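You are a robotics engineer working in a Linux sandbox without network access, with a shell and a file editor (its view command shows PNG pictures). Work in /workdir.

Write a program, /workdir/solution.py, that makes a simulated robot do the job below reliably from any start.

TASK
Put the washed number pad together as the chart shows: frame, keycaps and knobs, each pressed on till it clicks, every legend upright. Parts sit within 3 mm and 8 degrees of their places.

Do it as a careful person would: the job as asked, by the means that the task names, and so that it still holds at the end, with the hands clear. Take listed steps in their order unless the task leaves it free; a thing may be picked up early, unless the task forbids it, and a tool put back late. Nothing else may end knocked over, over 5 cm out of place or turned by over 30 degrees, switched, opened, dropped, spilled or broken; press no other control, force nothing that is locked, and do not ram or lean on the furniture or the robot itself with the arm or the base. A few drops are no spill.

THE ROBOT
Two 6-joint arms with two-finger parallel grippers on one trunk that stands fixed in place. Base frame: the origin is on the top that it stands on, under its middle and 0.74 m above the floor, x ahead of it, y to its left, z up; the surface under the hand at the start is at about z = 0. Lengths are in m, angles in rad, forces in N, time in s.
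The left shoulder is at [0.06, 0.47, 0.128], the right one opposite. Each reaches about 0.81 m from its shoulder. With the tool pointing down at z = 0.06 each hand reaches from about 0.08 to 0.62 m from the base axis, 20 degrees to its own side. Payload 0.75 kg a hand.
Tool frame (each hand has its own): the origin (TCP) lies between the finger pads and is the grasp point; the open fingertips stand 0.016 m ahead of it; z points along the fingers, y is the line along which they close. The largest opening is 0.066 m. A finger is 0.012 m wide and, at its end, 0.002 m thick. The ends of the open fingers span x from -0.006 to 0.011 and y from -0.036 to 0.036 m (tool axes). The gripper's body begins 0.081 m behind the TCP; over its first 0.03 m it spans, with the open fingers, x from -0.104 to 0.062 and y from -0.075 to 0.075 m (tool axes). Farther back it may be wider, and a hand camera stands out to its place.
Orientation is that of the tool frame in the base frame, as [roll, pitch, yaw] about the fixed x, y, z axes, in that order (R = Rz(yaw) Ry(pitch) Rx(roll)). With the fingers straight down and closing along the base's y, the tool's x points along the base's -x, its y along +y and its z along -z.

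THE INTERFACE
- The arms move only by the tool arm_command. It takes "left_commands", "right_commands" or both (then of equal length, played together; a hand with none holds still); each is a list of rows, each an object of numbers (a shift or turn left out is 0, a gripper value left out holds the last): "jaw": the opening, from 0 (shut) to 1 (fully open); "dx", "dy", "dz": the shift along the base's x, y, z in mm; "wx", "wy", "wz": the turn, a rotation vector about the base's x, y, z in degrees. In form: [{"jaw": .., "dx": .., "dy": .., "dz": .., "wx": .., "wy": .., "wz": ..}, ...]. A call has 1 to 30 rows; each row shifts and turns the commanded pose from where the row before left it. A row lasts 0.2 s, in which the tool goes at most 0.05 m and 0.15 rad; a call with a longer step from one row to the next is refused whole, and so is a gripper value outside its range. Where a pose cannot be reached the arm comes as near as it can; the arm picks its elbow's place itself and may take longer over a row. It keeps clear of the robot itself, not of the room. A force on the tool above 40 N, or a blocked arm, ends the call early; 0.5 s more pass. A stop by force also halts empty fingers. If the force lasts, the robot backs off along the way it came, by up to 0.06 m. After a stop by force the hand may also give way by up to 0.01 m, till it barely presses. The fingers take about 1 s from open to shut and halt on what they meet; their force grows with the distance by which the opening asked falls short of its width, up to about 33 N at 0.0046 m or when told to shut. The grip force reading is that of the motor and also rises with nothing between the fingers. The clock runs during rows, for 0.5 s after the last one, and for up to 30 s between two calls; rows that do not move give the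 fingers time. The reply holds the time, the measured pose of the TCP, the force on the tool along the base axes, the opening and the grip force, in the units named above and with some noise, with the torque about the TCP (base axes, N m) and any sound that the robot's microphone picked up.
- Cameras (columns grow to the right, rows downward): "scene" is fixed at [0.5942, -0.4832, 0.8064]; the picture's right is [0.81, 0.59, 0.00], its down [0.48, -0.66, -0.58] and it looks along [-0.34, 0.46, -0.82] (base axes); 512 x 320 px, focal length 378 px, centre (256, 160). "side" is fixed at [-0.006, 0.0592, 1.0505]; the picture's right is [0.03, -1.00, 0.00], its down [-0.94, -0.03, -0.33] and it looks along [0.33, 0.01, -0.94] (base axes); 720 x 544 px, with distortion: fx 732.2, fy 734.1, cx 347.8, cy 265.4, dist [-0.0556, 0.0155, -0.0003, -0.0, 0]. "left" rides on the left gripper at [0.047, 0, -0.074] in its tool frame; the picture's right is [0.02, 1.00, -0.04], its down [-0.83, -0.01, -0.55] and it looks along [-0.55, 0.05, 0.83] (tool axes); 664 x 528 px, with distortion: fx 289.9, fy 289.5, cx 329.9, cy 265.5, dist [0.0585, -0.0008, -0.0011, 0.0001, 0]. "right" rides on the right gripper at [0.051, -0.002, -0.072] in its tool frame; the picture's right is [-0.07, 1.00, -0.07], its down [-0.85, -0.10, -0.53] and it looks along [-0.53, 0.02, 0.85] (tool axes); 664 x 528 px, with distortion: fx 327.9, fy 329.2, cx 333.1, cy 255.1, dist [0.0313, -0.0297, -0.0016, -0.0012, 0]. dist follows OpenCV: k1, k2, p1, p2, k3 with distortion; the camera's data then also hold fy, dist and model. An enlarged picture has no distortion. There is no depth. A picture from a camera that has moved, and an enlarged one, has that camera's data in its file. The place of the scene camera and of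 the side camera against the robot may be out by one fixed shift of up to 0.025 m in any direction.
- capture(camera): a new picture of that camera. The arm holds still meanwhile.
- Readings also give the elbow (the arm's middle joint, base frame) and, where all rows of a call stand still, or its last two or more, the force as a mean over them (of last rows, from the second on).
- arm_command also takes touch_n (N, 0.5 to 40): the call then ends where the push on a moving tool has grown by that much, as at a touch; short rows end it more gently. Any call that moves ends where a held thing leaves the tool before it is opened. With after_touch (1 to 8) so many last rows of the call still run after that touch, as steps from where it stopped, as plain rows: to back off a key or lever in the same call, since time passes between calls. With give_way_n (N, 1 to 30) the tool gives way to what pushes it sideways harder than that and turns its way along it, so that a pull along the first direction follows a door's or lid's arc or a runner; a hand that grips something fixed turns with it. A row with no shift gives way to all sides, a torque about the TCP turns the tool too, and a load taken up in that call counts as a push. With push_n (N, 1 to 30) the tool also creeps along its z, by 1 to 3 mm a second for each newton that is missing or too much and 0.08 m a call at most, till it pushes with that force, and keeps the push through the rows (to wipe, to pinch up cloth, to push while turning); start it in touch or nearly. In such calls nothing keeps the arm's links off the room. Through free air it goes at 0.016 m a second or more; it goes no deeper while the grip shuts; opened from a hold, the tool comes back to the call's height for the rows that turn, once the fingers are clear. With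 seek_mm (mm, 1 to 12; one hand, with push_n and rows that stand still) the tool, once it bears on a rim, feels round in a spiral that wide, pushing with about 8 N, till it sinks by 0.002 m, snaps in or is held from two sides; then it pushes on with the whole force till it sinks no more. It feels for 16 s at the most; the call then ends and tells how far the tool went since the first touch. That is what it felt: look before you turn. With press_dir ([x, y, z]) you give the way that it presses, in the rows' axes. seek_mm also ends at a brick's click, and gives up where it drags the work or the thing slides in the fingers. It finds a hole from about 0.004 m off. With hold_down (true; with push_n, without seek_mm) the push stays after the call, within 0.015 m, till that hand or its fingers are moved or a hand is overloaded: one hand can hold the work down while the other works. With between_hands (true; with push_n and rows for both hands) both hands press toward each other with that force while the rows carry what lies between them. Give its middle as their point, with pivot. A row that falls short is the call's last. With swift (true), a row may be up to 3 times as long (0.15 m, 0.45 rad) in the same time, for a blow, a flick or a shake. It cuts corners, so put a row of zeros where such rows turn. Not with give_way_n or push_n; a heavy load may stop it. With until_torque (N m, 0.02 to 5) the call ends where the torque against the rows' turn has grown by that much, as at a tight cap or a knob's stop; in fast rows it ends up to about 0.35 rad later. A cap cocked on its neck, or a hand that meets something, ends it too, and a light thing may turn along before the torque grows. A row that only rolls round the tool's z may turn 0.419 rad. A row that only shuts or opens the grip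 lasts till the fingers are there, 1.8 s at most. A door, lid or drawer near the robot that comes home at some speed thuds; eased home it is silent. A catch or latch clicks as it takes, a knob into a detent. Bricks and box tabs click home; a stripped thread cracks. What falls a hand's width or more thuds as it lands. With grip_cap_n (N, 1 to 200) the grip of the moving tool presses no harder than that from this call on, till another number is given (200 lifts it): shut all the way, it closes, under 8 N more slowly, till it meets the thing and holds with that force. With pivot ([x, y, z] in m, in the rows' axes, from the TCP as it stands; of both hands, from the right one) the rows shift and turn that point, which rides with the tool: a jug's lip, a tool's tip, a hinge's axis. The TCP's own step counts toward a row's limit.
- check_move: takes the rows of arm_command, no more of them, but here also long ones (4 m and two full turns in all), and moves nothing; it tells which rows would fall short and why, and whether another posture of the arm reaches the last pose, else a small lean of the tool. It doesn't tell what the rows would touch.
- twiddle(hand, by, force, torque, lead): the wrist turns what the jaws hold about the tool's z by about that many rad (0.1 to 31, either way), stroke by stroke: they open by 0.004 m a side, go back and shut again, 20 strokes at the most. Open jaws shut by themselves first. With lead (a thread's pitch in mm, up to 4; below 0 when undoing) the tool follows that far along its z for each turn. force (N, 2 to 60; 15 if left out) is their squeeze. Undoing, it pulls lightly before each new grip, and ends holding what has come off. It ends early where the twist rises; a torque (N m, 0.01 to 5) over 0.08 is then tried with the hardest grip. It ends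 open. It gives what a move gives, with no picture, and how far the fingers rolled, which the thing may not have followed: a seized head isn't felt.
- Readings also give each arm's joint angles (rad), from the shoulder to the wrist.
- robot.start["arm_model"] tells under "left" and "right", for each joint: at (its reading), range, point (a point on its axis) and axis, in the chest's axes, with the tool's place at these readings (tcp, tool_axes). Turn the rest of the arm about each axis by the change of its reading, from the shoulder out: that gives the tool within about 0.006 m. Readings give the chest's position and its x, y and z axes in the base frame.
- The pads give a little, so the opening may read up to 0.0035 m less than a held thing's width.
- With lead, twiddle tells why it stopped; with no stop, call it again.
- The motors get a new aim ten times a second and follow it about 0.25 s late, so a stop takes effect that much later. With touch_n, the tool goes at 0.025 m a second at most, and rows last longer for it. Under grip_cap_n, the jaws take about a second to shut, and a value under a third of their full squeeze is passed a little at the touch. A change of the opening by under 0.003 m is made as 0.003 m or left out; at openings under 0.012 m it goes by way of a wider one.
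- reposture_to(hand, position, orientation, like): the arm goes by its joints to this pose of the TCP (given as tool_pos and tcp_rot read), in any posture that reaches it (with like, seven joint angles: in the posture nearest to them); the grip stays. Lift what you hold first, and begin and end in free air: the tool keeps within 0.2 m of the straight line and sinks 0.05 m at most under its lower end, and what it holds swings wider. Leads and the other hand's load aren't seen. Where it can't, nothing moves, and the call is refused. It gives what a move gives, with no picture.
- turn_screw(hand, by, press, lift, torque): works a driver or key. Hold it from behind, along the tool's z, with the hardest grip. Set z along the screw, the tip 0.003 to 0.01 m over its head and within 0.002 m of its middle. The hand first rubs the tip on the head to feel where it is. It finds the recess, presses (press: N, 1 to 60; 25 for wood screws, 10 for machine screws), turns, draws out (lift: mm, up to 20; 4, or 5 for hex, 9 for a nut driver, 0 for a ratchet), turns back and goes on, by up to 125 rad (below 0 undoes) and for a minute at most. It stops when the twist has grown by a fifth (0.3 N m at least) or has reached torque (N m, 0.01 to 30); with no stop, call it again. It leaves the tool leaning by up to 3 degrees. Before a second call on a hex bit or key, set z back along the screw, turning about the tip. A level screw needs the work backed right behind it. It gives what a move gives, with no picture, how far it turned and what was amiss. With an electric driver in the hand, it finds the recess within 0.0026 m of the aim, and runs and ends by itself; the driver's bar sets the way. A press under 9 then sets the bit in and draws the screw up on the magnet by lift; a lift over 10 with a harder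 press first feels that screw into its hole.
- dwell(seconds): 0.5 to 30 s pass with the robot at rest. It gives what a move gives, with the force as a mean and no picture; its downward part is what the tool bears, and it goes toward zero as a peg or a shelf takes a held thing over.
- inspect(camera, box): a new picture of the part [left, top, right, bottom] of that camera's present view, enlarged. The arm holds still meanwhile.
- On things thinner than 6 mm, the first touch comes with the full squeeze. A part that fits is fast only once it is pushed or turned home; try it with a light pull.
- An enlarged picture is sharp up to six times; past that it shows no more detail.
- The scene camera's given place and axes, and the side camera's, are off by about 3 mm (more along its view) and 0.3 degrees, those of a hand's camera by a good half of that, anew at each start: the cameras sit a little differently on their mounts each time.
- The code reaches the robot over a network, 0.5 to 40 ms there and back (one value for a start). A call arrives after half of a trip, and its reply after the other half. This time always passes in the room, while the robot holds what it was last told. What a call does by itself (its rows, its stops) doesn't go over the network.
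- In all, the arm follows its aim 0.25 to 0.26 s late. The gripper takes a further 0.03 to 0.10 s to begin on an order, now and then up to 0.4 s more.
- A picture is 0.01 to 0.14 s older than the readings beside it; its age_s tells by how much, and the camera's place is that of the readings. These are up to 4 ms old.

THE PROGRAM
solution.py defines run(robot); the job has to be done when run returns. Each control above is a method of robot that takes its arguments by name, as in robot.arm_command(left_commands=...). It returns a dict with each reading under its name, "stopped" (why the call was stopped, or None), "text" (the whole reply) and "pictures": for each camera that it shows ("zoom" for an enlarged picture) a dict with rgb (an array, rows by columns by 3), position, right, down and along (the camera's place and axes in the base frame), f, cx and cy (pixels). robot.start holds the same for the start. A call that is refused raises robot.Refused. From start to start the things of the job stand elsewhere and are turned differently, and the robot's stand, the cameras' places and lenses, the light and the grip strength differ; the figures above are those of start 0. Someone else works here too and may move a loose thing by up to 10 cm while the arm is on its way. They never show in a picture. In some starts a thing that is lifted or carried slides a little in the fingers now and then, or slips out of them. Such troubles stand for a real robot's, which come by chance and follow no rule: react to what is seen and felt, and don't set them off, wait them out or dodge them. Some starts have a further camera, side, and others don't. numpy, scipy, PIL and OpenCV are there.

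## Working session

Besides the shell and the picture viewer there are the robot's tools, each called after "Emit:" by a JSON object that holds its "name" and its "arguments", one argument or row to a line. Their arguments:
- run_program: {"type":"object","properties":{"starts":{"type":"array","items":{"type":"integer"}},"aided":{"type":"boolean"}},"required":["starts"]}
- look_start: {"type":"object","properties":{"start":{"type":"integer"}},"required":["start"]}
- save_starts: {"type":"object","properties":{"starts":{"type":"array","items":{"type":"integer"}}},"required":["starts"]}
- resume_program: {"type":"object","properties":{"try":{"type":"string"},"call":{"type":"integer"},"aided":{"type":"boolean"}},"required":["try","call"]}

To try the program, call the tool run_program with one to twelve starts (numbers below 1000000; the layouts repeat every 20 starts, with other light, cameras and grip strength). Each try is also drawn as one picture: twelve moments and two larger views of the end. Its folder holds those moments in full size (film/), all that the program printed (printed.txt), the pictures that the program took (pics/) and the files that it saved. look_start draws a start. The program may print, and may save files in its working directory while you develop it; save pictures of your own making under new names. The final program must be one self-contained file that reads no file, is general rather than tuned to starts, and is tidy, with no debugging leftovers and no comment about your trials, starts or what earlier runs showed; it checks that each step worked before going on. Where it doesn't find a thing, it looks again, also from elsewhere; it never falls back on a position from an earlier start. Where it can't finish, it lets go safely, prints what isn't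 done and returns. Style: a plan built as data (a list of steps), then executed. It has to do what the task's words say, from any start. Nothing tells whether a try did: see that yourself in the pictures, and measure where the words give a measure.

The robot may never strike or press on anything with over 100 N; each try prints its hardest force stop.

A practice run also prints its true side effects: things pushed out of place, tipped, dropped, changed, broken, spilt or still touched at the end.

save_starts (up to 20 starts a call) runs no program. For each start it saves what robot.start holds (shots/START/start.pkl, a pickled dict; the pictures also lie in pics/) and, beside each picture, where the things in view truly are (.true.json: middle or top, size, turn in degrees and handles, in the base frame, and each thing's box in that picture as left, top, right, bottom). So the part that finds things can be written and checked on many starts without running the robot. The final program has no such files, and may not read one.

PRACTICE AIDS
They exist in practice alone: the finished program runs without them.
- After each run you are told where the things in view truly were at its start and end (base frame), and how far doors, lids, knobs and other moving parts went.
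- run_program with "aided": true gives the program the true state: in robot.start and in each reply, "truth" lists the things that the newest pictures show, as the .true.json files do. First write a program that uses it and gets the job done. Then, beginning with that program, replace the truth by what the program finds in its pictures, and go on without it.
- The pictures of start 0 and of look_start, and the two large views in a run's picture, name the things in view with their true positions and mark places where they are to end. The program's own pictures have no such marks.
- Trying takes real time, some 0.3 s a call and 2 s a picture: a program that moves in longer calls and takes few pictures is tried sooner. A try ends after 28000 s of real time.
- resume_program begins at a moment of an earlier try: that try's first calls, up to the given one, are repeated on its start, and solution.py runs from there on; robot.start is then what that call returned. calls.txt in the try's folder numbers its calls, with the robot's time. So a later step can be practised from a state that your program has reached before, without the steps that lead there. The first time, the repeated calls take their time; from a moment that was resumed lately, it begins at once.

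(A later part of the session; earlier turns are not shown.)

```bash
cd /workdir; wc -l src/*; cat src/h_job.py
```

```text
  100 src/a_geom.py
   42 src/b_hand.py
  234 src/c_view.py
  302 src/d_aparts.py
  296 src/d_arm.py
   82 src/e_room.py
  120 src/f_survey.py
  250 src/g_bench.py
  460 src/h_job.py
   23 src/i_run.py
 1909 total
# ---------------------------------------------------------------- the job

class Grip:
    """A way to hold a part: `tool` is the tool's pose in the part's frame."""

    def __init__(self, part, arm, point, yaw, width, lean=0.0, roll=0.0):
        self.part, self.arm, self.width, self.lean, self.roll = part, arm, width, lean, roll
        self.rise = abs(np.sin(lean)) * part.lean_rise
        self.tool = hold(point + self.rise * UP, yaw, lean, roll)
        self.take_cost = self.seat_cost = np.inf
        self.seat_turn, self.taken_at = 0.0, part.pose

    def height(self):
        """How high on the part the fingers end."""
        return act(self.tool, TIP)[2] - self.rise

    def fingers(self, T, spare):
        half = self.width / 2 + spare
        return act(T @ self.tool, [TIP + [x, y, 0] for y in (-half, half) for x in (-6 * MM, 6 * MM)])


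class Job(Bench):
    LEANS = np.array([0, 10, -10, 18, -18, 26, -26, 35, -35, 45, -45]) * DEG
    ROLL = 5 * DEG
    TRIES = 8

    def __init__(self, robot):
        super().__init__(robot)
        self.random, self.held = np.random.default_rng(0), None

    # -------- choosing how to hold a part

    def strain(self, arm, T):
        """How awkward it is to work at T; infinite where it can't be done."""
        q = arm.ik(T)
        if not (arm.reaches(q) and arm.reaches(arm.ik(hover(T)), 0.8)):
            return np.inf
        furniture, body, _ = self.room.clearances(arm, q)
        if min(furniture, act(T, BODY)[:, 2].min() - self.room.table) < 6 * MM or body < -15 * MM:
            return np.inf
        return max(0, 0.03 - furniture) / 0.008 + max(0, 0.03 - body) / 0.012 + max(0, 0.6 - q[2]) * 4

    def effort(self, grip, at):
        """How awkward a grip is with the part standing on the table at that pose."""
        T = at @ grip.tool
        if self.room.from_pad(act(T, BODY)).min() < 0:
            return np.inf
        crowded = self.room_round(grip.fingers(at, 7 * MM), grip.part) < 2.5 * MM
        return self.strain(grip.arm, T) + 3 * crowded + 2 * (self.room.from_pad(act(T, HAND)).min() < 0)

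    def can_reach(self, arm, T, spare=0.0):
        """Near its own body, the robot has the last word."""
        if self.room.clearances(arm, arm.ik(T))[1] > 0.04:
            return True
        self.use(arm)
        nearer = shift(*-spare * unit(arm.from_body(T))) @ T
        return self.room.route(arm, hover(T), then=[nearer, shift(z=-4 * MM) @ nearer]) is not None

    def grips(self, part, skews=(0,)):
        """All ways to hold a part. Where a finger goes between two caps, the hand rolls away from the other one."""
        grips = []
        for point, yaw, width, cost in part.grips():
            tips = Grip(part, None, point, yaw, width).fingers(part.seat(self.room.pad, part.rests), 4 * MM)
            tight = [int(part.name in KEYS and self.room_round(tip, part, KEYS) < 0) for tip in tips.reshape(2, 2, 3)]
            for arm, lean, skew in itertools.product(self.arms, self.LEANS, skews):
                grips.append(Grip(part, arm, point, yaw + skew * DEG, width, lean, (tight[1] - tight[0]) * self.ROLL))
                self.rate(grips[-1], skew, cost + 1.2 * sum(tight) ** 3)
        return grips

    def rate(self, grip, skew, cost):
        """Notes how awkward a grip is where the part stands, and at its seat."""
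        part, arm, pad = grip.part, grip.arm, self.room.pad
        grip.take_cost = self.effort(grip, part.pose) + abs(grip.lean) / (25 * DEG) + abs(skew) / 15
        for turn in () if skew else part.turns:
            T = part.seat(pad, part.rests) @ pose(rz(turn)) @ grip.tool
            in_view = act(inv(pad) @ T, [0.035, 0, 0.016]) - [0, 0.012, 0]
            total = self.strain(arm, T) + cost + abs(grip.lean) / (10 * DEG) + norm(in_view[:2]) / 0.06
            if total < grip.seat_cost:
                grip.seat_cost, grip.seat_turn = total, turn

    def seat_tool(self, part, grip, z):
        return part.seat(self.room.pad, z) @ pose(rz(grip.seat_turn)) @ grip.tool

    def choose(self, part):
        """The grip to take a part with, and the pose to lay it down at first, if it can't go straight to its seat."""
        def first(grips, cost, *places):
            ranked = sorted((grip for grip in grips if cost(grip) < np.inf), key=lambda g: cost(g) + self.doubt(part))
            return next((grip for spare in (8 * MM, 0) for grip in ranked[:40]
                         if all(self.can_reach(grip.arm, place(grip), spare) for place in places)), None)

        def takes(grip):
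            return part.pose @ grip.tool

        def seats(grip):
            return self.seat_tool(part, grip, part.home)

        grips = self.grips(part)
        direct = first(grips, lambda grip: grip.take_cost + grip.seat_cost, takes, seats)
        best = min(grip.take_cost for grip in grips) + min(grip.seat_cost for grip in grips)
        if direct and direct.take_cost + direct.seat_cost < best + 3:
            return direct, None
        taking = (first(grips, lambda grip: grip.take_cost, takes)
                  or first(self.grips(part, (15, -15, 30, -30, 45)), lambda grip: grip.take_cost, takes))
        spot = self.free_spot(part, taking, sorted(grips, key=lambda grip: grip.seat_cost)[:4]) if taking else None
        if spot is not None:
            return taking, spot
        if direct:
            return direct, None
        raise Trouble(f"no arm can bring {part.name} to its place")

    def doubt(self, part):
        """A random cost that grows with each failure, so that a retry goes about it differently."""
        return self.random.uniform(0, 0.7 * part.failures)

    def free_spot(self, part, grip, next_grips=()):
        """A clear pose on the table where this grip can leave the part and one of the next grips can take it."""
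        room, found = self.room, []
        others = np.vstack([act(other.pose, other.corners()) for other in self.loose()
                            if other is not part and other.pose is not None] + [room.pad[:3, 3], *self.unknown])
        for x, y, yaw in np.ndindex(17, 29, 12):
            T = pose(rz(yaw * 30 * DEG), [0.1 + 0.02 * x, 0.02 * y - 0.28, room.table])
            outline = np.vstack([act(T, part.corners()), grip.fingers(T, 0.01)])
            free = min(part.distance(T, others).min(), room.from_pad(outline).min() - 0.005,
                       room.from_chart(outline).min() - 0.02, room.from_robot(grip.arm, outline).min() - 0.02)
            if free > 6 * MM:
                stretch = max(norm((act(T @ g.tool, TIP) - g.arm.shoulder)[:2]) for g in (grip, *next_grips[:1]))
                found.append((max(0, 0.03 - free) / 0.008 + max(0, stretch - 0.5) / 0.03
                              + norm(T[:3, 3] - part.pose[:3, 3]) / 0.3, T))
        best = (np.inf, None)
        for cost, T in sorted(found, key=lambda item: item[0])[:1200]:
            if cost < best[0]:
                cost += self.effort(grip, T)
                cost += min([self.effort(g, T) + g.seat_cost - next_grips[0].seat_cost for g in next_grips], default=0)
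                best = min(best, (cost, T), key=lambda item: item[0])
        return best[1]

    # -------- handling a part

    def see(self, arm, part, radius, turn, held=False):
        """Measures a part near where it should be. Tells whether it was there."""
        view = arm.look(act(part.pose, ring(part.radius() + radius, part.height / 2)), SQUEEZE * held)
        T = part.measure(view, part.pose, radius, turn, 1 - UP if held else UP / 2)
        part.pose = part.pose if T is None else T
        return T is not None

    def see_in_hand(self, part, grip):
        arm = grip.arm
        expected = part.pose = arm.tool() @ inv(grip.tool)
        if arm.gap() < grip.width / 3 or not self.see(arm, part, 6 * MM, 8, True):
            raise Trouble(f"{part.name} isn't in the hand as it should be")
        grip.tool = inv(part.pose) @ arm.tool()
        if abs(yaw_of(inv(expected) @ part.pose)) > 45 * DEG:
            raise Trouble(f"{part.name} is turned otherwise than it seemed")

    def take(self, part, grip):
        arm, expected = grip.arm, part.pose
        self.use(arm)
        self.move(arm, hover(expected @ grip.tool), grip.width + 14 * MM)
        if not self.see(arm, part, 12 * MM, 10):
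            if not (self.peer(arm, expected[:3, 3], 0.15 + part.radius()) and self.see(arm, part, 0.04, 15)):
                part.pose = None
            raise Trouble(f"{part.name} isn't where it was")
        if abs(yaw_of(inv(expected) @ part.pose)) > 15 * DEG:
            raise Trouble(f"{part.name} is turned otherwise than it seemed")
        planned, height, T = grip.tool, grip.height(), shift(z=0.3 * MM) @ level(part.pose) @ grip.tool
        arm.line(above(T))
        arm.line(shift(z=MM) @ T)
        deepest = -0.5 * MM if grip.roll else -1.2 * MM  # a finger that is too low wedges between two caps
        highest = (0.7 + min(part.failures, 2)) * MM
        for attempt in range(5):
            if attempt:
                arm.open_to(grip.width + 5 * MM)
                self.held, T = None, level(part.pose) @ planned
            self.close_on(part, grip, T)
            if deepest < (grip.height() - height) / (1 + 0.2 * attempt) < highest:
                break
        arm.withdraw(T)

    def close_on(self, part, grip, T):
        arm = grip.arm
        arm.settle(T, 0.9 * MM, 0.6 * MM, tries=5)
        if arm.miss(T)[2] < -3 * MM:
            raise Trouble(f"the fingers don't get down beside {part.name}")
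        arm.open_to(0)
        if arm.gap() < grip.width / 3:
            raise Trouble(f"the fingers missed {part.name}")
        self.held, grip.tool = grip, inv(level(part.pose)) @ arm.tool()
        self.see_in_hand(part, grip)

    def carry(self, part, grip, T):
        self.move(grip.arm, hover(T), load=[act(inv(grip.tool), part.corners())])

    def let_go(self, grip):
        """Opens just enough and lifts gently. A finger between two caps is rolled clear, and rocked if it sticks."""
        arm, T = grip.arm, grip.arm.tool()
        free_side = np.array([0, -np.sign(grip.roll), 0])
        pivot = TIP + free_side * grip.width / 2

        def swung(rock):
            return T @ pose(rot([-1.4 * grip.roll, rock, 0]), pivot + 0.8 * MM * free_side) @ shift(*-pivot)

        arm.open_to(max(arm.gap() + SQUEEZE + 1.2 * MM, 12.2 * MM))
        self.held = None
        if grip.roll:
            arm.line(swung(0))
        for rock in np.array([0, 6, -6, 8, -8]) * DEG:
            arm.line(shift(z=6 * MM) @ swung(rock))
            if arm.miss(swung(rock))[2] < -3 * MM:
                break
        arm.withdraw(swung(0), grip.width + 18 * MM)

    def lay_down(self, part, grip, spot):
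        self.carry(part, grip, spot @ grip.tool)
        grip.arm.line(shift(z=5 * MM) @ spot @ grip.tool)
        grip.arm.press(spot @ grip.tool, 2)
        self.let_go(grip)
        part.pose = spot
        if not self.see(grip.arm, part, 12 * MM, 45):
            part.pose = None

    def turn_up(self, toppled):
        """Takes a toppled part with the hand leaning one way, and lays it down leaning the other. Returns where.

        Where no arm can lean so, it only moves the part to where one can.
        """
        grips = [Grip(toppled, arm, point, yaw, width, lean) for point, yaw, width, _ in toppled.grips()
                 for arm in self.arms for lean in self.LEANS]
        turning = [grip for grip in grips if grip.tool[0, 2] < -0.5]
        for grip in grips:
            self.rate(grip, 0, 0)
            grip.seat_cost = 0.0
        for grip in sorted(grips, key=lambda grip: grip.take_cost - 5 * (grip in turning) + self.doubt(toppled)):
            if grip.take_cost < np.inf and self.can_reach(grip.arm, toppled.pose @ grip.tool):
                self.take(toppled, grip)
                if grip in turning:
                    grip.tool = toppled.tipped_back(72 * DEG) @ grip.tool
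                spot = self.free_spot(toppled, grip, () if grip in turning else turning)
                if spot is not None:
                    self.lay_down(toppled, grip, spot)
                    return spot
                break
        raise Trouble(f"no arm can turn {toppled.name} upright")

    def line_up(self, part, grip, scatter):
        """Brings the held part right over its seat. Tells whether the pad was where it should be."""
        arm, aside = grip.arm, shift(*self.random.uniform(-scatter, scatter, 2))
        self.carry(part, grip, self.seat_tool(part, grip, 2 * MM))
        for looks_at, settles_at in [(None, None), *part.approach]:
            if looks_at:
                arm.line(self.seat_tool(part, grip, looks_at))
                arm.settle(self.seat_tool(part, grip, looks_at), 1.8 * MM, 3 * MM, tries=3)
            self.see_in_hand(part, grip)
            if not self.see_pad(arm, part):
                return False
            if settles_at:
                arm.settle(aside @ self.seat_tool(part, grip, settles_at), 0.5 * MM, 1.2 * MM, inv(grip.tool)[:3, 3])
        return True

    def set_on_seat(self, part, grip):
        """Pushes the held part onto its seat. It lets go only after a click, or where the part has sunk onto it.

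        A loose cap is easily dragged off its stem, so one that won't click is first taken afresh a few times.
        """
        arm, snaps, duds = grip.arm, grip.arm.snaps, 0
        for attempt in range(6):
            if not self.line_up(part, grip, 0.2 * MM * attempt):
                arm.withdraw(arm.tool())
                self.search_pad(arm)
                continue
            T, lowest = self.seat_tool(part, grip, part.rests - part.travel), arm.tool()[2, 3]
            if arm.snaps == snaps and norm(arm.miss(T, inv(grip.tool)[:3, 3])[:2]) < 2 * MM:
                lowest = arm.press(T, part.push, part.leeway)
            part.seated = part.fast = arm.snaps > snaps
            sunk = lowest < T[2, 3] + part.leeway
            if part.fast or (sunk and (part.failures >= self.TRIES / 2 or not part.clicks_in_hand)):
                if part.travel:  # with the key down, an opening finger would jam against the frame or the next cap
                    rise = lowest + (0.8 if part.fast else 0.5) * part.travel - arm.tool()[2, 3]
                    arm.settle(shift(z=rise) @ arm.tool(), 1.2 * MM, 1 * MM, tries=3)
                if part.fast or not part.clicks_in_hand or self.sits_in_hand(part, grip):
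                    self.let_go(grip)
                    return self.look_over(arm, part)
            arm.withdraw(T)
            duds += sunk
            if duds == 2:
                raise Trouble(f"{part.name} doesn't click in this grip")
        raise Trouble(f"{part.name} doesn't go onto its seat")

    def sits_in_hand(self, part, grip):
        self.see_in_hand(part, grip)
        return self.see_pad(grip.arm, part) and self.on_seat(part, part.pose, 0.9 * MM, 0.7 * MM)

    def look_over(self, arm, part):
        """Checks that a part sits on its seat, the right way round."""
        if not (self.sits(arm, part) or self.look_again(arm, part)):
            part.pose, part.seated, part.fast = None, False, False
            raise Trouble(f"{part.name} isn't on its seat")

    def look_again(self, arm, part):
        self.search_pad(arm)
        return any(self.peer(arm, act(self.room.pad, part.place()), 0.1 + 1.5 * part.radius(), yaw * DEG)
                   and self.sits(arm, part) for yaw in (0, 120))

    def sits(self, arm, part):
        part.pose = self.room.pad @ shift(*part.place())
        if not self.see_pad(arm, part, 12 * MM):
            return False
        part.pose = self.room.pad @ shift(*part.place())
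        seen = self.see(arm, part, 6 * MM, 10)
        part.seated = seen and self.on_seat(part, part.pose, 1.6 * MM, part.leeway + 0.5 * MM)
        return part.seated

    def on_seat(self, part, T, sideways, height):
        off = inv(part.seat(self.room.pad, part.rests)) @ T
        upright = len(part.turns) > 1 or abs(yaw_of(off)) < 8 * DEG
        return upright and norm(off[:2, 3]) < sideways and off[2, 3] < height

    def press_on(self, part):
        """Presses on a seated part with the fingertips, harder and harder. Tells whether it clicked."""
        def tool(z):
            return part.seat(self.room.pad, z) @ on_part

        options = []
        for arm in self.arms:
            for point, yaw, gap, cost in part.presses():
                for lean in self.LEANS:
                    on_part = hold(point - rz(yaw) @ rot([0, lean, 0]) @ [np.sign(lean) * 6 * MM, 0, 0], yaw, lean)
                    turn = norm(arm.ik(tool(part.rests)) - arm.joints())
                    total = cost + self.strain(arm, tool(part.home)) + abs(lean) / (10 * DEG) + turn / 3
                    options += [(total + self.doubt(part), arm, on_part, gap)] if total < np.inf else []
        for _, arm, on_part, gap in sorted(options, key=lambda option: option[0]):
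            if self.can_reach(arm, tool(part.home - part.travel)):
                break
        else:
            raise Trouble(f"no arm can press on {part.name}")
        self.use(arm)
        self.move(arm, hover(tool(part.rests)), gap)
        if not self.see_pad(arm):
            self.search_pad(arm)
            raise Trouble("the pad wasn't where it should be")
        snaps = arm.snaps
        arm.line(tool(part.rests + 5 * MM))
        arm.settle(tool(part.rests + 3 * MM), 1.2 * MM, 2 * MM, tries=4)
        arm.press(tool(part.rests - part.travel), 34, part.leeway + 2 * MM)
        arm.withdraw(tool(part.home), max(gap, 40 * MM))
        part.fast |= arm.snaps > snaps
        self.look_over(arm, part)
        return arm.snaps > snaps

    def mend(self, arm):
        """A pop tells that a part has come loose: presses on those nearest to it till one clicks again."""
        place = arm.pops.pop()
        suspects = sorted(self.seated(), key=lambda part: part.distance(part.pose, place))[:5]
        for part in suspects:
            self.look_over(arm, part)
        for part in suspects:
            if self.press_on(part):
                return

    def recover(self):
        """Lays down what is still held, and gets the hands into free air."""
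        grip = self.held
        if grip and grip.part.fast:
            self.let_go(grip)
        for arm in set(self.arms) - self.parked:
            if not arm.pinned or act(arm.tool(), TIP)[2] < self.room.table + 0.05:
                arm.withdraw(arm.tool())
        if self.held and grip.arm.gap() < grip.width / 3:
            self.held, grip.part.pose, grip.part.lost_at = None, None, act(grip.arm.tool(), TIP)
        elif self.held:
            spot = self.free_spot(grip.part, grip)
            self.lay_down(grip.part, grip, grip.taken_at if spot is None else spot)

    def search(self, part):
        """Looks for a part all over the table. If it doesn't stand there, it may have fallen over."""
        for aside in (0.24, 0.15):
            self.take_stock(self.overview(aside))
            self.unknown.sort(key=lambda place: norm(place - part.lost_at))
            guesses = [shift(*place) for place in self.unknown[:8]]
            for _ in range(7):
                toppled = part.pose is None and self.examine(part, guesses)
                if not toppled:
                    break
                guesses = [self.turn_up(toppled)]
            if part.pose is not None:
                return
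        if not self.look_again(self.nearest(self.room.pad[:3, 3]), part):
            part.pose, part.failures = None, part.failures + 3
            raise Trouble(f"{part.name} isn't to be seen")

    # -------- the steps

    def advance(self, part):
        """Does the next thing that a part needs, by the state that it was last seen in."""
        if part.pose is None:
            self.search(part)
        elif part.seated:
            if not self.press_on(part):
                raise Trouble(f"{part.name} didn't click")
        else:
            grip, spot = self.choose(part)
            self.take(part, grip)
            if spot is None:
                self.set_on_seat(part, grip)
            else:
                self.lay_down(part, grip, spot)

    def mount(self, name):
        part, upset = self.parts[name], False
        for _ in range(2 * self.TRIES):
            try:
                if upset:
                    self.recover()
                upset = False
                for arm in self.arms:
                    while arm.pops:
                        self.mend(arm)
                if part.fast or part.failures >= self.TRIES:
                    return
                self.advance(part)
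            except SETBACKS as setback:
                print(setback)
                part.failures, upset = part.failures + 1, True

    def check(self, names):
        """Looks at these parts once more from above, and tries again with any that isn't fast in its place."""
        arm = self.nearest(self.room.pad[:3, 3])
        self.search_pad(arm)
        for part in (self.parts[name] for name in names):
            if part.fast and not (self.sits(arm, part) or self.look_again(arm, part)):
                part.pose, part.fast = None, False
        for name in names:
            self.parts[name].failures = 0
            self.mount(name)

    def require(self, name):
        if not self.parts[name].fast:
            raise Trouble(f"the rest can't go on before the {name}")

    def carry_out(self, step, *arguments):
        """Does a step of the plan; after a setback, once more."""
        try:
            getattr(self, step)(*arguments)
        except SETBACKS:
            self.recover()
            getattr(self, step)(*arguments)

    def finish(self):
        """Leaves the hands empty and clear, and tells what isn't done."""
        for _ in range(3):
            try:
                self.recover()
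                for arm in self.arms:
                    self.park(arm)
                break
            except SETBACKS as setback:
                print(setback)
        undone = [name for name in ("frame", *KEYS, *SHAFTS) if name not in self.parts or not self.parts[name].fast]
        print("Not done: " + ", ".join(undone) if undone else "The number pad is together.")
```

```bash
cd /workdir; cat src/d_arm.py; cd dev; python3 d1.py 034_start64 left 1343 1362
```

```text
# ---------------------------------------------------------------- an arm

class Trouble(Exception):
    """A step didn't go as it should."""


# A picture that shows nothing of use may also upset the numerics.
SETBACKS = (Trouble, ValueError, IndexError, cv2.error)


class Arm:
    """An arm with its gripper and camera. Its poses are true ones: `offsets` corrects the joints' readings.

    Friction and weight let each joint trail its aim, the more the farther the arm reaches; the aims make up for that.
    """

    SAG = np.array([[0, 0.28, -0.42, 0, -0.2, 0], [0, -3.46, 0, 0, 0.4, 0]]) * DEG
    SLACK = np.array([[0.3, 0.7, 1.2, 0.3, 0.6, 0.35], [0, 3.1, -0.75, 0, -0.3, 0]]) * DEG
    MOST_DRIFT = np.array([0.35, 0.6, 0.9, 1, 0.8, 0.8]) * DEG
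    STIFFNESS = 260.0

    def __init__(self, robot, name):
        self.robot, self.name, self.reading = robot, name, robot.start
        model, joints = robot.start["arm_model"][name], [0, 1, 3, 4, 5, 6]
        shoulder, elbow, wrist = np.array(model["point"])[[1, 3, 5]]
        self.shoulder = shoulder + robot.start["chest position"]
        self.links = norm(np.diff([shoulder, elbow, wrist, model["tcp"]], axis=0))
        bend = np.arccos(unit(elbow - shoulder)[2]) - model["at"][1]
        self.limits = np.array(model["range"])[joints] + np.array([[0, bend, -bend, 0, 0, 0]]).T
        self.optics = robot.start["pictures"][name]
        axes = Rotation.from_matrix(np.transpose([self.optics[axis] for axis in ("right", "down", "along")]))
        self.lens = inv(self.read_pose()) @ pose(axes.as_matrix(), self.optics["position"])
        self.offsets, self.table_tint = np.zeros(6), np.zeros(2)
        self.aim, self.pinned, self.drift = self.read_pose(), False, np.zeros(6)
        self.snaps, self.pops, self.way_back, self.other = 0, [], [], None

    def ask(self, control, **arguments):
        """Calls the robot. Counts the snaps of parts that go home, and notes where one pops off."""
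        try:
            reply = getattr(self.robot, control)(**arguments)
        except self.robot.Refused as refusal:
            raise Trouble(f"{control} was refused: {refusal}") from refusal
        heard = " ".join(line for line in reply["text"].split("\n") if "heard" in line)
        self.snaps += "snap" in heard or "click" in heard
        self.pops += [act(self.tool(), TIP)] * heard.count("pop")
        return reply

    def pin_aim(self):
        """Makes the robot's own aim equal to ours, at the start and after a stop: rows only tell it differences."""
        self.reading = self.ask(
            "reposture_to", hand=self.name, position=self.aim[:3, 3].tolist(), like=self.read("joint angles").tolist(),
            orientation=Rotation.from_matrix(self.aim[:3, :3]).as_euler("xyz").tolist())
        self.pinned, self.drift = True, np.zeros(6)

    def read(self, what):
        return np.array(self.reading[f"{self.name}_{what}"])

    def read_pose(self):
        return pose(Rotation.from_euler("xyz", self.read("tcp_rot")).as_matrix(), self.read("tool_pos"))

    def joints(self):
        return self.ik(self.read_pose()) + self.offsets

    def tool(self):
        return self.fk(self.joints())

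    def gap(self):
        return float(self.read("finger_gap"))

    def elbow_and_wrist(self, q):
        pitches = np.array([q[1], q[1] + q[2]])
        links = np.c_[np.sin(pitches), [0, 0], np.cos(pitches)] * self.links[:2, None]
        return self.shoulder + np.cumsum(links, 0) @ rz(q[0]).T

    def fk(self, q):
        R = rz(q[0]) @ rot([0, q[1] + q[2], 0]) @ rz(q[3]) @ rot([0, q[4], 0]) @ rz(q[5])
        return pose(R, self.elbow_and_wrist(q)[1] + self.links[2] * R[:, 2])

    def ik(self, T):
        upper, fore, hand = self.links
        wrist = T[:3, 3] - hand * T[:3, 2] - self.shoulder
        heading = np.arctan2(wrist[1], wrist[0])
        elbow = np.arccos(np.clip((wrist @ wrist - upper ** 2 - fore ** 2) / (2 * upper * fore), -1, 1))
        lift = np.arctan2(norm(wrist[:2]), wrist[2]) - np.arctan2(fore * np.sin(elbow), upper + fore * np.cos(elbow))
        M = (rz(heading) @ rot([0, lift + elbow, 0])).T @ T[:3, :3]
        return np.array([heading, lift, elbow, np.arctan2(M[1, 2], M[0, 2]), np.arccos(np.clip(M[2, 2], -1, 1)),
                         np.arctan2(M[2, 1], -M[2, 0])])

    def reaches(self, q, reserve=1.0):
        inside = np.all(q > self.limits[:, 0] + 0.15 * reserve) and np.all(q < self.limits[:, 1] - 0.15 * reserve)
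        return inside and q[2] > 0.36 * reserve and q[4] > 0.3 * reserve

    def rows(self, aims, split=True):
        """The rows that lead through these aims, and the aim that they end at."""
        rows, at = [], self.aim
        for aim in aims:
            step = np.r_[(aim - at)[:3, 3] / MM, rotvec(aim[:3, :3] @ at[:3, :3].T) / DEG]
            count = split * int(max(norm(step[:3]) / 48, norm(step[3:]) / 8.4)) + 1
            step = np.round(step / count, 1)
            rows += [dict(zip(("dx", "dy", "dz", "wx", "wy", "wz"), step.tolist())) for _ in range(count)]
            at = pose(rot(step[3:] * DEG * count) @ at[:3, :3], at[:3, 3] + step[:3] * MM * count)
        return rows, at

    def accepts(self, aims):
        """Asks the robot whether it can go through these aims."""
        picks = np.unique(np.round(np.linspace(0, len(aims) - 1, 28)).astype(int))
        rows, _ = self.rows([aims[i] for i in picks], split=False)
        return "short" not in self.ask("check_move", **{self.name + "_commands": rows})["text"]

    def from_body(self, *poses):
        """The shortest level way from the arm's base or the robot's middle to one of these poses."""
        return min(((T[:3, 3] - axis) * (1 - UP) for T in poses for axis in (self.shoulder, 0)), key=norm)

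    def kept_clear(self, aims):
        """Near the robot's body, shifts the aims outward till the robot accepts them."""
        way = self.from_body(aims[0], aims[-1])
        for step in np.arange(0, 13, 3) * MM if norm(way) < 0.19 else ():
            moved = [shift(*unit(way) * step) @ aim for aim in aims]
            if self.accepts(moved):
                return moved
        return aims

    def send(self, aims, gap=None):
        rows, aim = self.rows(self.kept_clear(aims))
        if gap is not None:
            rows[0]["jaw"] = float(np.clip(gap / WIDE, 0, 1))
        for first in range(0, len(rows), 30):
            self.reading = self.ask("arm_command", **{self.name + "_commands": rows[first:first + 30]})
            if self.reading["stopped"] or "out of reach" in self.reading["text"]:
                for arm in (self, self.other):
                    arm.reading = self.reading
                    arm.aim, arm.pinned = arm.read_pose(), False
                raise Trouble(f"the {self.name} arm stopped: {self.reading['stopped'] or 'out of reach'}")
        self.aim = aim

    def lag(self):
        return self.ik(self.aim) + self.offsets - self.joints()

    def slack(self, q):
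        """The least and the most by which each joint trails its aim at rest."""
        reach = np.array([1, norm((self.elbow_and_wrist(q)[1] - self.shoulder)[:2])])
        return reach @ self.SAG + self.drift + np.outer([-0.5, 0.5], reach @ self.SLACK)

    def drive(self, aims, gap=None):
        """Sends aims through free air, and learns from the joints that moved where their slack ends."""
        before, last = self.joints(), [self.ik(aim) for aim in [self.aim] + aims][-5:]
        self.send(aims, gap)
        moved, lag, (low, high) = self.joints() - before, self.lag(), self.slack(self.joints())
        rose = np.where(len(aims) > 4, 2 * lag > low + high, moved > 0)
        sure = (abs(moved) > 0.08 * DEG) & ((last[-1] > last[0]) == rose)
        self.drift += lag - np.where(sure, np.where(rose, high, low), np.clip(lag, low, high))
        self.drift = np.clip(self.drift, -self.MOST_DRIFT, self.MOST_DRIFT)

    def aims_for(self, path):
        """The aims that lead through these joint angles, first taking up the slack of each joint that has to move."""
        at, lead, aims = self.joints(), self.lag(), []
        for q in path:
            moves, (low, high) = abs(q - at) > 0.05 * DEG, self.slack(q)
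            lead = np.where(moves, np.where(q > at, high, low), np.clip(lead, low, high))
            aims += [] if aims else [at + lead]
            at = np.where(moves, q, at)
            aims.append(at + lead)
        return [self.fk(q - self.offsets) for q in aims]

    def follow(self, path, gap=None):
        self.drive(self.aims_for(path), gap)

    def travel(self, path, gap=None):
        self.way_back = []
        way_back = [*path[::-1], self.joints()]
        self.follow(path, gap)
        self.way_back = way_back

    def straight(self, T):
        start = self.tool()
        way, turn = (T - start)[:3, 3], rotvec(T[:3, :3] @ start[:3, :3].T)
        count = int(max(norm(way) / (12 * MM), norm(turn) / (5 * DEG))) + 3
        shares = np.sin(np.arange(1, count + 1) / count * np.pi / 2)
        return [self.ik(pose(rot(turn * u) @ start[:3, :3], start[:3, 3] + way * u)) for u in shares]

    def line(self, T, gap=None):
        self.follow(self.straight(T), gap)

    def withdraw(self, T, gap=None):
        """Goes from T straight up and then back into free air."""
        self.line(above(T))
        self.line(hover(T), gap)
        if not self.pinned:
            self.line(shift(z=0.02) @ hover(T))
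            self.pin_aim()

    def jacobian(self, q, point):
        return np.array([act(self.fk(q + d), point) - act(self.fk(q), point) for d in np.eye(6) * 1e-5]).T / 1e-5

    def nudge(self, way, point=TIP, height_weight=0.3):
        """Shifts a point of the tool by a few millimetres. It doesn't turn the aim, as small turns come out roughly."""
        q, lag = self.joints(), self.lag()
        axes, (low, high) = rz(q[0]), self.slack(q)
        per_metre = np.array([self.ik(shift(*axis * 1e-4) @ self.aim) - self.ik(self.aim) for axis in axes.T]) / 1e-4
        J = self.jacobian(q, point)
        grid = np.stack(np.meshgrid(*[np.linspace(-1, 1, n) for n in (33, 21, 33)]), -1).reshape(-1, 3)
        best = np.linalg.lstsq(per_metre.T[:3], ((low + high) / 2 - lag)[:3], rcond=None)[0] + way @ axes
        for span in ([8, 6, 20], [1, 0.6, 2]):
            steps = best + grid * span * MM
            lags, cost = lag + steps @ per_metre, 1e-4 * norm(steps) ** 2
            for doubt in np.outer([-0.04, 0.04], high - low):
                moves = lags - np.clip(lags, low - doubt, high + doubt)
                cost += norm((moves @ J.T - way) * [1, 1, height_weight]) ** 2
            best = steps[cost.argmin()]
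        self.drive([shift(*axes @ best * u) @ self.aim for u in (0.5, 0.8, 0.95, 1)])

    def miss(self, T, point=TIP):
        """The way from where that point of the tool is to where it would be at T."""
        return act(T, point) - act(self.tool(), point)

    def settle(self, T, sideways=0.5 * MM, height=1 * MM, point=TIP, tries=8):
        for _ in range(tries):
            way = self.miss(T, point)
            if norm(way[:2]) < sideways and abs(way[2]) < height:
                return
            self.nudge(way, point, sideways / height)
            sideways, height = sideways * 1.1, height * 1.1
        self.pinned &= np.all(abs(self.drift) < self.MOST_DRIFT)

    def bear(self, T, force):
        """Pushes straight down with that force, at T or lower."""
        q, start = self.ik(shift(z=min(0, -self.miss(T)[2])) @ T), self.ik(self.aim)
        sinks = np.clip((self.ik(shift(z=-MM) @ self.fk(q)) - q) / (0.02 * DEG), -1, 1)
        low, high = self.slack(q)
        strain = self.jacobian(q, TIP)[2] * force / self.STIFFNESS
        goal = q - self.offsets + low + (high - low) * (1 + sinks) / 2 - strain
        self.send([self.fk(start + (goal - start) * u) for u in (0.35, 0.7, 1, 1)])

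    def press(self, T, most, leeway=np.inf):
        """Goes down to T and pushes ever harder, up to that force or till something snaps; then eases off.

        It gives up where a fair push leaves it more than `leeway` over T. Returns the lowest height that it got to.
        """
        snaps, lowest = self.snaps, self.tool()[2, 3]
        try:
            self.send(self.aims_for(self.straight(T)))
            for force in np.arange(most % 5, most + 1, 5):
                if self.snaps > snaps or (force > 12 and self.miss(T)[2] < -leeway):
                    break
                self.bear(T, force)
                lowest = self.tool()[2, 3]
            q = self.joints()
            self.send([self.fk(q - self.offsets + self.slack(q).mean(0))])
        except Trouble:
            pass
        return min(lowest, self.tool()[2, 3])

    def open_to(self, gap):
        self.send([self.aim] * 3, gap)

    def picture(self, corner, share, gap):
        """An enlarged part of the camera's view, given in shares of the whole, with fingers at that gap masked."""
        size = np.array(self.optics["rgb"].shape[1::-1])
        box = [int(v) for v in (*(size * corner), *(size * np.add(corner, share)))]
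        view = View(self.ask("inspect", camera=self.name, box=box)["pictures"]["zoom"], self.tool() @ self.lens)
        view.arm, view.joints = self, self.joints() - self.offsets
        for hull in () if gap is None else finger_hulls(gap):
            view.hide(act(self.tool(), hull))
        return view

    def look(self, points, squeeze=0.0):
        """A picture enlarged round these points. `squeeze` is how far the pads give; None leaves the fingers in."""
        size = np.array(self.optics["rgb"].shape[1::-1])
        X = act(inv(self.tool() @ self.lens), points)
        px = X[:, :2] / np.maximum(X[:, 2:], 0.01) * self.optics["f"] + [self.optics["cx"], self.optics["cy"]]
        px = np.clip(px / size, 0, [1, 0.6])
        share = np.clip(np.ptp(px, axis=0).max(), 1 / 6, 1)
        corner = np.clip((px.max(0) + px.min(0) - share) / 2, 0, 1 - share)
        return self.picture(corner, share, None if squeeze is None else self.gap() + squeeze)

    def look_round(self):
        """Three pictures side by side, of all that shows in front of the fingers."""
        return [self.picture((left, 0), 0.37, self.gap()) for left in (0, 0.315, 0.63)]

    def find_fingertips(self):
        """Corrects the camera's place on the hand by where it sees the open fingertips."""
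        tool, shape = self.tool(), fingertips(self.gap())
        tips = [act(tool, [4 * MM, side * self.gap() / 2, 16 * MM]) for side in (-1, 1)]
        views = [self.look([tip + 4 * MM * UP], None) for tip in tips]
        rays = [unit(view.rays(view.project(tip) + hunt(view, shape, [tool], 5 * MM, 0.15 * MM)[0][1]))
                for view, tip in zip(views, tips)]
        across = [np.eye(3) - np.outer(ray, ray) for ray in rays]
        way = np.linalg.solve(sum(across), sum(A @ (views[0].pose[:3, 3] - tip) for A, tip in zip(across, tips)))
        seen, share = fit(views, shape, shift(*way) @ tool, np.array([0.01] * 3 + [0.002] * 3), (10, 5, 3, 2))
        way = act(inv(tool) @ seen, TIP) - TIP
        if share < 0.5 or norm(way) > 10 * MM:
            return False
        self.lens = shift(*-way) @ self.lens
        return True


1345  6 [44 64] dq [  0.07   1.64  -0.01  -0.40  -1.89] lag [  0.10  -0.32  -0.04  -0.00  -0.55   0.18] Fz 4 z 56
1349  5 [44 64] dq [  0.12   0.13  -0.08   0.06   0.07] lag [  0.11  -0.51  -0.04  -0.07  -0.47   0.21] Fz 1 z 56
1351  5 [44 64] dq [  0.03  -0.05   0.64   0.52  -1.79] lag [ -0.33  -0.49   0.67  -0.08  -0.71  -0.06] Fz 10 z 53
1353  5 [44 65] dq [  0.01   0.02   0.41   0.22  -0.92] lag [ -0.18   0.17   0.48  -0.44   0.24   0.04] Fz 13 z 51
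1355  2 [44 65] dq [  0.02  -0.00   0.01  -0.05  -0.04] lag [ -0.03  -1.45  -0.44   0.09  -0.31  -0.03] Fz -2 z 51
1357  4 [44 65] dq [  0.00   0.00   0.00   0.00   0.00] lag [ -0.03  -1.45  -0.44   0.09  -0.31  -0.03] Fz 2 z 51
1359  5 [44 64] dq [ -0.02  -0.31  -0.77   0.08   0.78] lag [  0.00  -2.64  -0.63  -0.03   0.05   0.09] Fz -5 z 57
1361  5 [43 64] dq [ -0.01  -0.56  -0.14   0.11   0.84] lag [ -0.00  -2.64  -1.01  -0.21   0.61   0.19] Fz -8 z 63
```

```bash
cd /workdir; cat dev/d1.py; cat dev/dbg.py; grep -n "" runs/034_start64/calls.txt | sed -n 1340,1362p | cut -c1-260; grep -n "\[13[3-6][0-9]\]" runs/034_start64/notes.txt | cut -c1-220
```

```text
from t import *
class R: pass
def arms(run):
    D=load(run); r=R(); r.start=dict(D['start']); n=int(run.split('start')[1])%20
    r.start['pictures']=pickle.load(open(f'/workdir/shots/{n}/start.pkl','rb'))['pictures']
    return D,{a:Arm(r,a) for a in('left','right')}
def table(run):
    D,A=arms(run); out={a:[] for a in A}
    for e in D['log']:
        for a,arm in A.items():
            if e['name']=='reposture_to' and e['args']['hand']==a:
                arm.aim=pose(Rotation.from_euler('xyz',e['args']['orientation']).as_matrix(),e['args']['position']); arm.reading=e['read']
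            if e['name']=='arm_command' and a+'_commands' in e['args']:
                q0=arm.joints(); Q=[arm.ik(arm.aim)]
                for r in e['args'][a+'_commands']:
                    arm.aim=pose(rot(np.array([r['wx'],r['wy'],r['wz']])*DEG)@arm.aim[:3,:3],arm.aim[:3,3]+np.array([r['dx'],r['dy'],r['dz']])*MM); Q.append(arm.ik(arm.aim))
                arm.reading=e['read']
                if e['read']['stopped']: arm.aim=arm.read_pose(); continue
                out[a].append(dict(n=e['n'],q=arm.joints(),dq=arm.joints()-q0,lag=arm.lag(),Q=np.array(Q),F=arm.read('wrist_force'),p=arm.read('tool_pos'),tag=e['tag'],arm=arm))
    return out
if __name__=='__main__':
    T=table(sys.argv[1])
    np.set_printoptions(precision=2,formatter={'float':lambda v:'%6.2f'%v})
    for r in T[sys.argv[2]]:
        if int(sys.argv[3])<=r['n']<=int(sys.argv[4]): print('%4d'%r['n'],'%2d'%len(r['Q']),np.round(r['q'][1:3]/DEG).astype(int),'dq',r['dq'][:5]/DEG,'lag',r['lag']/DEG,'Fz %.0f'%r['F'][2],'z %.0f'%(r['p'][2]/MM))
# ---- development layer
import zlib, pickle, time, traceback
class Spy:
    def __init__(s,robot):
        s._r=robot; s.start=robot.start; s.Refused=robot.Refused; s.log=[]; s.n=0; s.truth=robot.start.get('truth'); s.tag=None; s.f=open('notes.txt','w')
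    def __getattr__(s,name):
        def call(**k):
            r=getattr(s._r,name)(**k); s.n+=1
            if r.get('truth'): s.truth=r['truth']
            extra=[l for l in r['text'].split('\n') if not l.startswith(('t:','left_','right_','chest','taken','stops so far','head pan')) and 'joints allow' not in l and 'times;' not in l]
            if (extra or r['stopped']) and not (name=='check_move' and 'short' not in r['text']): note('  ',name,r['stopped'],extra)
            s.log.append(dict(n=s.n,name=name,tag=s.tag,args=k,read={a:b for a,b in r.items() if a not in('pictures','truth')},pic={c:{a:b for a,b in p.items() if a!='rgb'} for c,p in r.get('pictures',{}).items()}))
            return r
        return call
    def thing(s,name): return [t for t in s.truth if t['name'].startswith(name)][0]
def fmt(a):
    if isinstance(a,np.ndarray): return '['+' '.join('%.1f'%v for v in a.ravel())+']'
    return '%.2f'%a if isinstance(a,(float,np.floating)) else str(a)
def note(*a): SPY.f.write('[%d] '%SPY.n+' '.join(map(fmt,a))+'\n'); SPY.f.flush()
def six(T): return np.r_[T[:3,3]/MM,rotvec(T[:3,:3])/DEG]
_look=Arm.picture
def look(self,*a,**k):
    v=_look(self,*a,**k); v.entry=SPY.log[-1]; v.entry.update(pose=v.pose.copy(),tool=self.tool(),q=self.joints()-self.offsets,lens=self.lens.copy(),arm=self.name,gap=self.gap(),fits=[]); return v
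Arm.picture=look
_fit=fit
def fit(views,shape,T,*a,**k):
    T,share=_fit(views,shape,T,*a,**k)
    for v in views: v.entry['fits'].append((dict(vars(shape)),T,share)); v.entry['clear']=zlib.compress(v.clear.tobytes()); v.entry['pose']=v.pose.copy()
    return T,share
_settle=Arm.settle
def settle(self,T,*a,**k):
    n=SPY.n; p=k.get('point',TIP); b=self.miss(T,p); _settle(self,T,*a,**k); note('    settle',b/MM,'->',self.miss(T,p)/MM,rotvec(T[:3,:3]@self.tool()[:3,:3].T)/DEG,SPY.n-n)
Arm.settle=settle
_run=run
def run(robot):
    global SPY
    SPY=Spy(robot); t0=time.time()
    try: _run(SPY)
    except Exception: note(traceback.format_exc()); print(traceback.format_exc()[-600:])
    note('real',time.time()-t0,'cpu',time.process_time())
    dump()
_ls=least_squares
def least_squares(*a,**k):
    r=_ls(*a,**k); note('cal',r.x[:12]/DEG,r.x[12:15]/MM,r.x[15]/DEG,r.x[16]*100,'n',(len(r.fun)-12)//6,'rms',r.fun[12:].reshape(-1,6).std(0)); return r
LAST=[0]
_locate=locate
def locate(view,shape,T,*a,**k):
    P,s=_locate(view,shape,T,*a,**k)
    LAST[0]=s
    if SPY.tag is None and s<.8: note('   loc',len(shape.ends),s,six(inv(T)@P))
    return P,s
_print=print
def print(*a): note('!!',*a)
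def wrapm(cls,name,pre=None,post=None):
    f=getattr(cls,name)
    def g(self,*a,**k):
        if pre: pre(self,*a)
        r=f(self,*a,**k)
        if post: post(self,r,*a)
        return r
    setattr(cls,name,g)
def _job(s,*a):
    global JOB; JOB=s; s.cur=None
wrapm(Job,'survey',_job)
def dump(): pickle.dump(dict(log=SPY.log,start={k:v for k,v in SPY.start.items() if k!='pictures'}),open('log.pkl','wb'))
def _mount(s,n): SPY.tag=n; s.cur=s.parts[n]; note('=====',n,'t',time.process_time())
wrapm(Job,'mount',_mount)
def _stock0(s,V):
    s._tag=SPY.tag; SPY.tag='quiet'
    for v in V: v.entry.update(pose=v.pose.copy(),tag='tile' if s._tag is None else 'tile%d'%SPY.n,tint=v.arm.table_tint,unit=s.unit,table=s.room.table,room=dict(vars(s.room)))
def _stock1(s,r,V):
    SPY.tag=s._tag; note('stock missing',[p.name for p in s.loose() if p.pose is None],'s',s.unit/MM,'unknown',*[p[:2]/MM for p in s.unknown])
    for v in V: v.entry['fits']=[]
wrapm(Job,'take_stock',_stock0,_stock1)
wrapm(Job,'choose',None,lambda s,r,p:note('choose',r[0].arm.name,'at',p.pose[:3,3]/MM,'pt',act(r[0].tool,TIP)/MM,'lean %d'%(r[0].lean/DEG),'cost',r[0].take_cost,r[0].seat_cost,None if r[1] is None else r[1][:2,3]/MM))
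def rel(arm): return six(inv(JOB.cur.seat(JOB.room.pad,0)@pose(rz(JOB.held.seat_turn)))@arm.tool()@inv(JOB.held.tool))
def force(arm): return rz(-arm.joints()[0])@arm.read('wrist_force')
wrapm(Arm,'bear',None,lambda s,r,T,f,*a:note('    bear',f,rz(-s.joints()[0])@-s.miss(T)/MM,'F',force(s)))
wrapm(Arm,'press',None,lambda s,r,T,f,*a:note('    pressed',rz(-s.joints()[0])@-s.miss(T)/MM,'F',force(s),'drift',s.drift/DEG))
wrapm(Arm,'open_to',None,lambda s,r,g:note('    gap',g/MM,s.gap()/MM))
wrapm(Job,'on_seat',None,lambda s,r,p,T,*a:note('  on_seat',r,six(inv(p.seat(s.room.pad,0))@T)*np.r_[[MM/s.unit]*3,1,1,1]))
def _see0(s,arm,p,*a): s._was=p.pose
wrapm(Job,'see',_see0,lambda s,r,arm,p,*a:note('   see',r,six(inv(s._was)@p.pose),'share',LAST[0]))
def _pad0(s,*a): s._was=s.room.pad
wrapm(Job,'see_pad',_pad0,lambda s,r,*a:note('   pad',r,six(inv(s._was)@s.room.pad),'share',LAST[0]))
wrapm(Job,'see_in_hand',None,lambda s,r,p,g:note('   held',act(g.tool,TIP)/MM,'roll',g.tool[2,1]/DEG))
def _lg(s,g):
    if isinstance(s.cur,Cap) and s.cur.fast:
        try: s.see_in_hand(s.cur,g)
        except Trouble: pass
wrapm(Job,'let_go',_lg)
_find=Toppled.find
def find(s,v,T,*a):
    r=_find(s,v,T,*a); note('    find',r[0],six(inv(T)@r[1]),'h',s.height/MM); v.entry.update(what=s.name,place=T[:3,3],unit=s.unit); return r
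Toppled.find=find
wrapm(Job,'examine',None,lambda s,r,p,T:note('examine',r and r.height/MM,p.pose is not None))
wrapm(Job,'take',lambda s,p,g:isinstance(p,Toppled) and note('take',g.arm.name,g.tool[0,2],g.take_cost))
def _chk(s,n): SPY.tag='check'; note('===== check t',time.process_time())
wrapm(Job,'check',_chk)
wrapm(Job,'finish',None,lambda s,r:_print('not fast',[p.name for p in s.parts.values() if not p.fast]))
1340:1340 1422.3 s arm_command
1341:1341 1425.3 s arm_command
1342:1342 1425.3 s inspect
1343:1343 1425.5 s inspect
1344:1344 1425.9 s check_move
1345:1345 1427.5 s arm_command
1346:1346 1427.5 s inspect
1347:1347 1427.7 s inspect
1348:1348 1428.1 s check_move
1349:1349 1429.4 s arm_command
1350:1350 1429.5 s check_move
1351:1351 1430.8 s arm_command
1352:1352 1430.8 s check_move
1353:1353 1432.2 s arm_command
1354:1354 1432.2 s check_move
1355:1355 1433.0 s arm_command
1356:1356 1433.0 s check_move
1357:1357 1435.0 s arm_command
1358:1358 1435.0 s check_move
1359:1359 1436.3 s arm_command
1360:1360 1436.4 s check_move
1361:1361 1437.7 s arm_command
1362:1362 1437.8 s check_move
759:[1333]     settle [-0.2 0.7 -2.3] -> [-0.1 -0.1 -0.1] [-0.3 -0.5 -0.0] 2
760:[1334]     gap 0.00 15.50
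761:[1335]    see True [-0.0 -0.2 0.1 0.0 0.0 0.0] share 0.82
762:[1335]    held [0.2 0.2 5.3] roll 0.66
763:[1342]    see True [0.0 0.0 -0.0 0.0 0.0 0.0] share 0.78
764:[1342]    held [0.2 0.2 5.3] roll 0.66
765:[1343]    pad True [-1.2 0.7 0.4 0.2 0.2 -0.0] share 0.83
766:[1345]     settle [0.7 0.6 1.0] -> [0.7 0.6 1.0] [-0.2 -0.1 0.0] 0
767:[1346]    see True [0.2 0.5 -1.2 0.0 0.0 0.0] share 0.84
768:[1346]    held [-0.1 -0.2 6.5] roll 0.66
769:[1347]    pad True [-0.3 -0.0 0.1 -0.2 0.3 -0.1] share 0.80
770:[1349]     settle [1.1 0.2 -0.3] -> [-0.2 -0.0 0.4] [-0.5 -0.3 -0.0] 2
771:[1353]     bear 4 [4.5 3.1 1.9] F [14.5 1.7 13.0]
772:[1355]     pressed [4.6 3.1 1.9] F [-7.5 -0.2 -2.1] drift [-0.0 -0.0 -0.0 0.1 -0.3 0.0]
773:[1357]     gap 19.00 19.50
774:[1364]    pad True [0.6 -0.3 -0.3 0.2 -0.2 0.1] share 0.81
775:[1365]    see False [0.0 0.0 0.0 0.0 0.0 0.0] share 0.28
776:[1369]    pad True [3.5 -1.3 -2.6 0.2 -0.2 0.1] share 0.79
```

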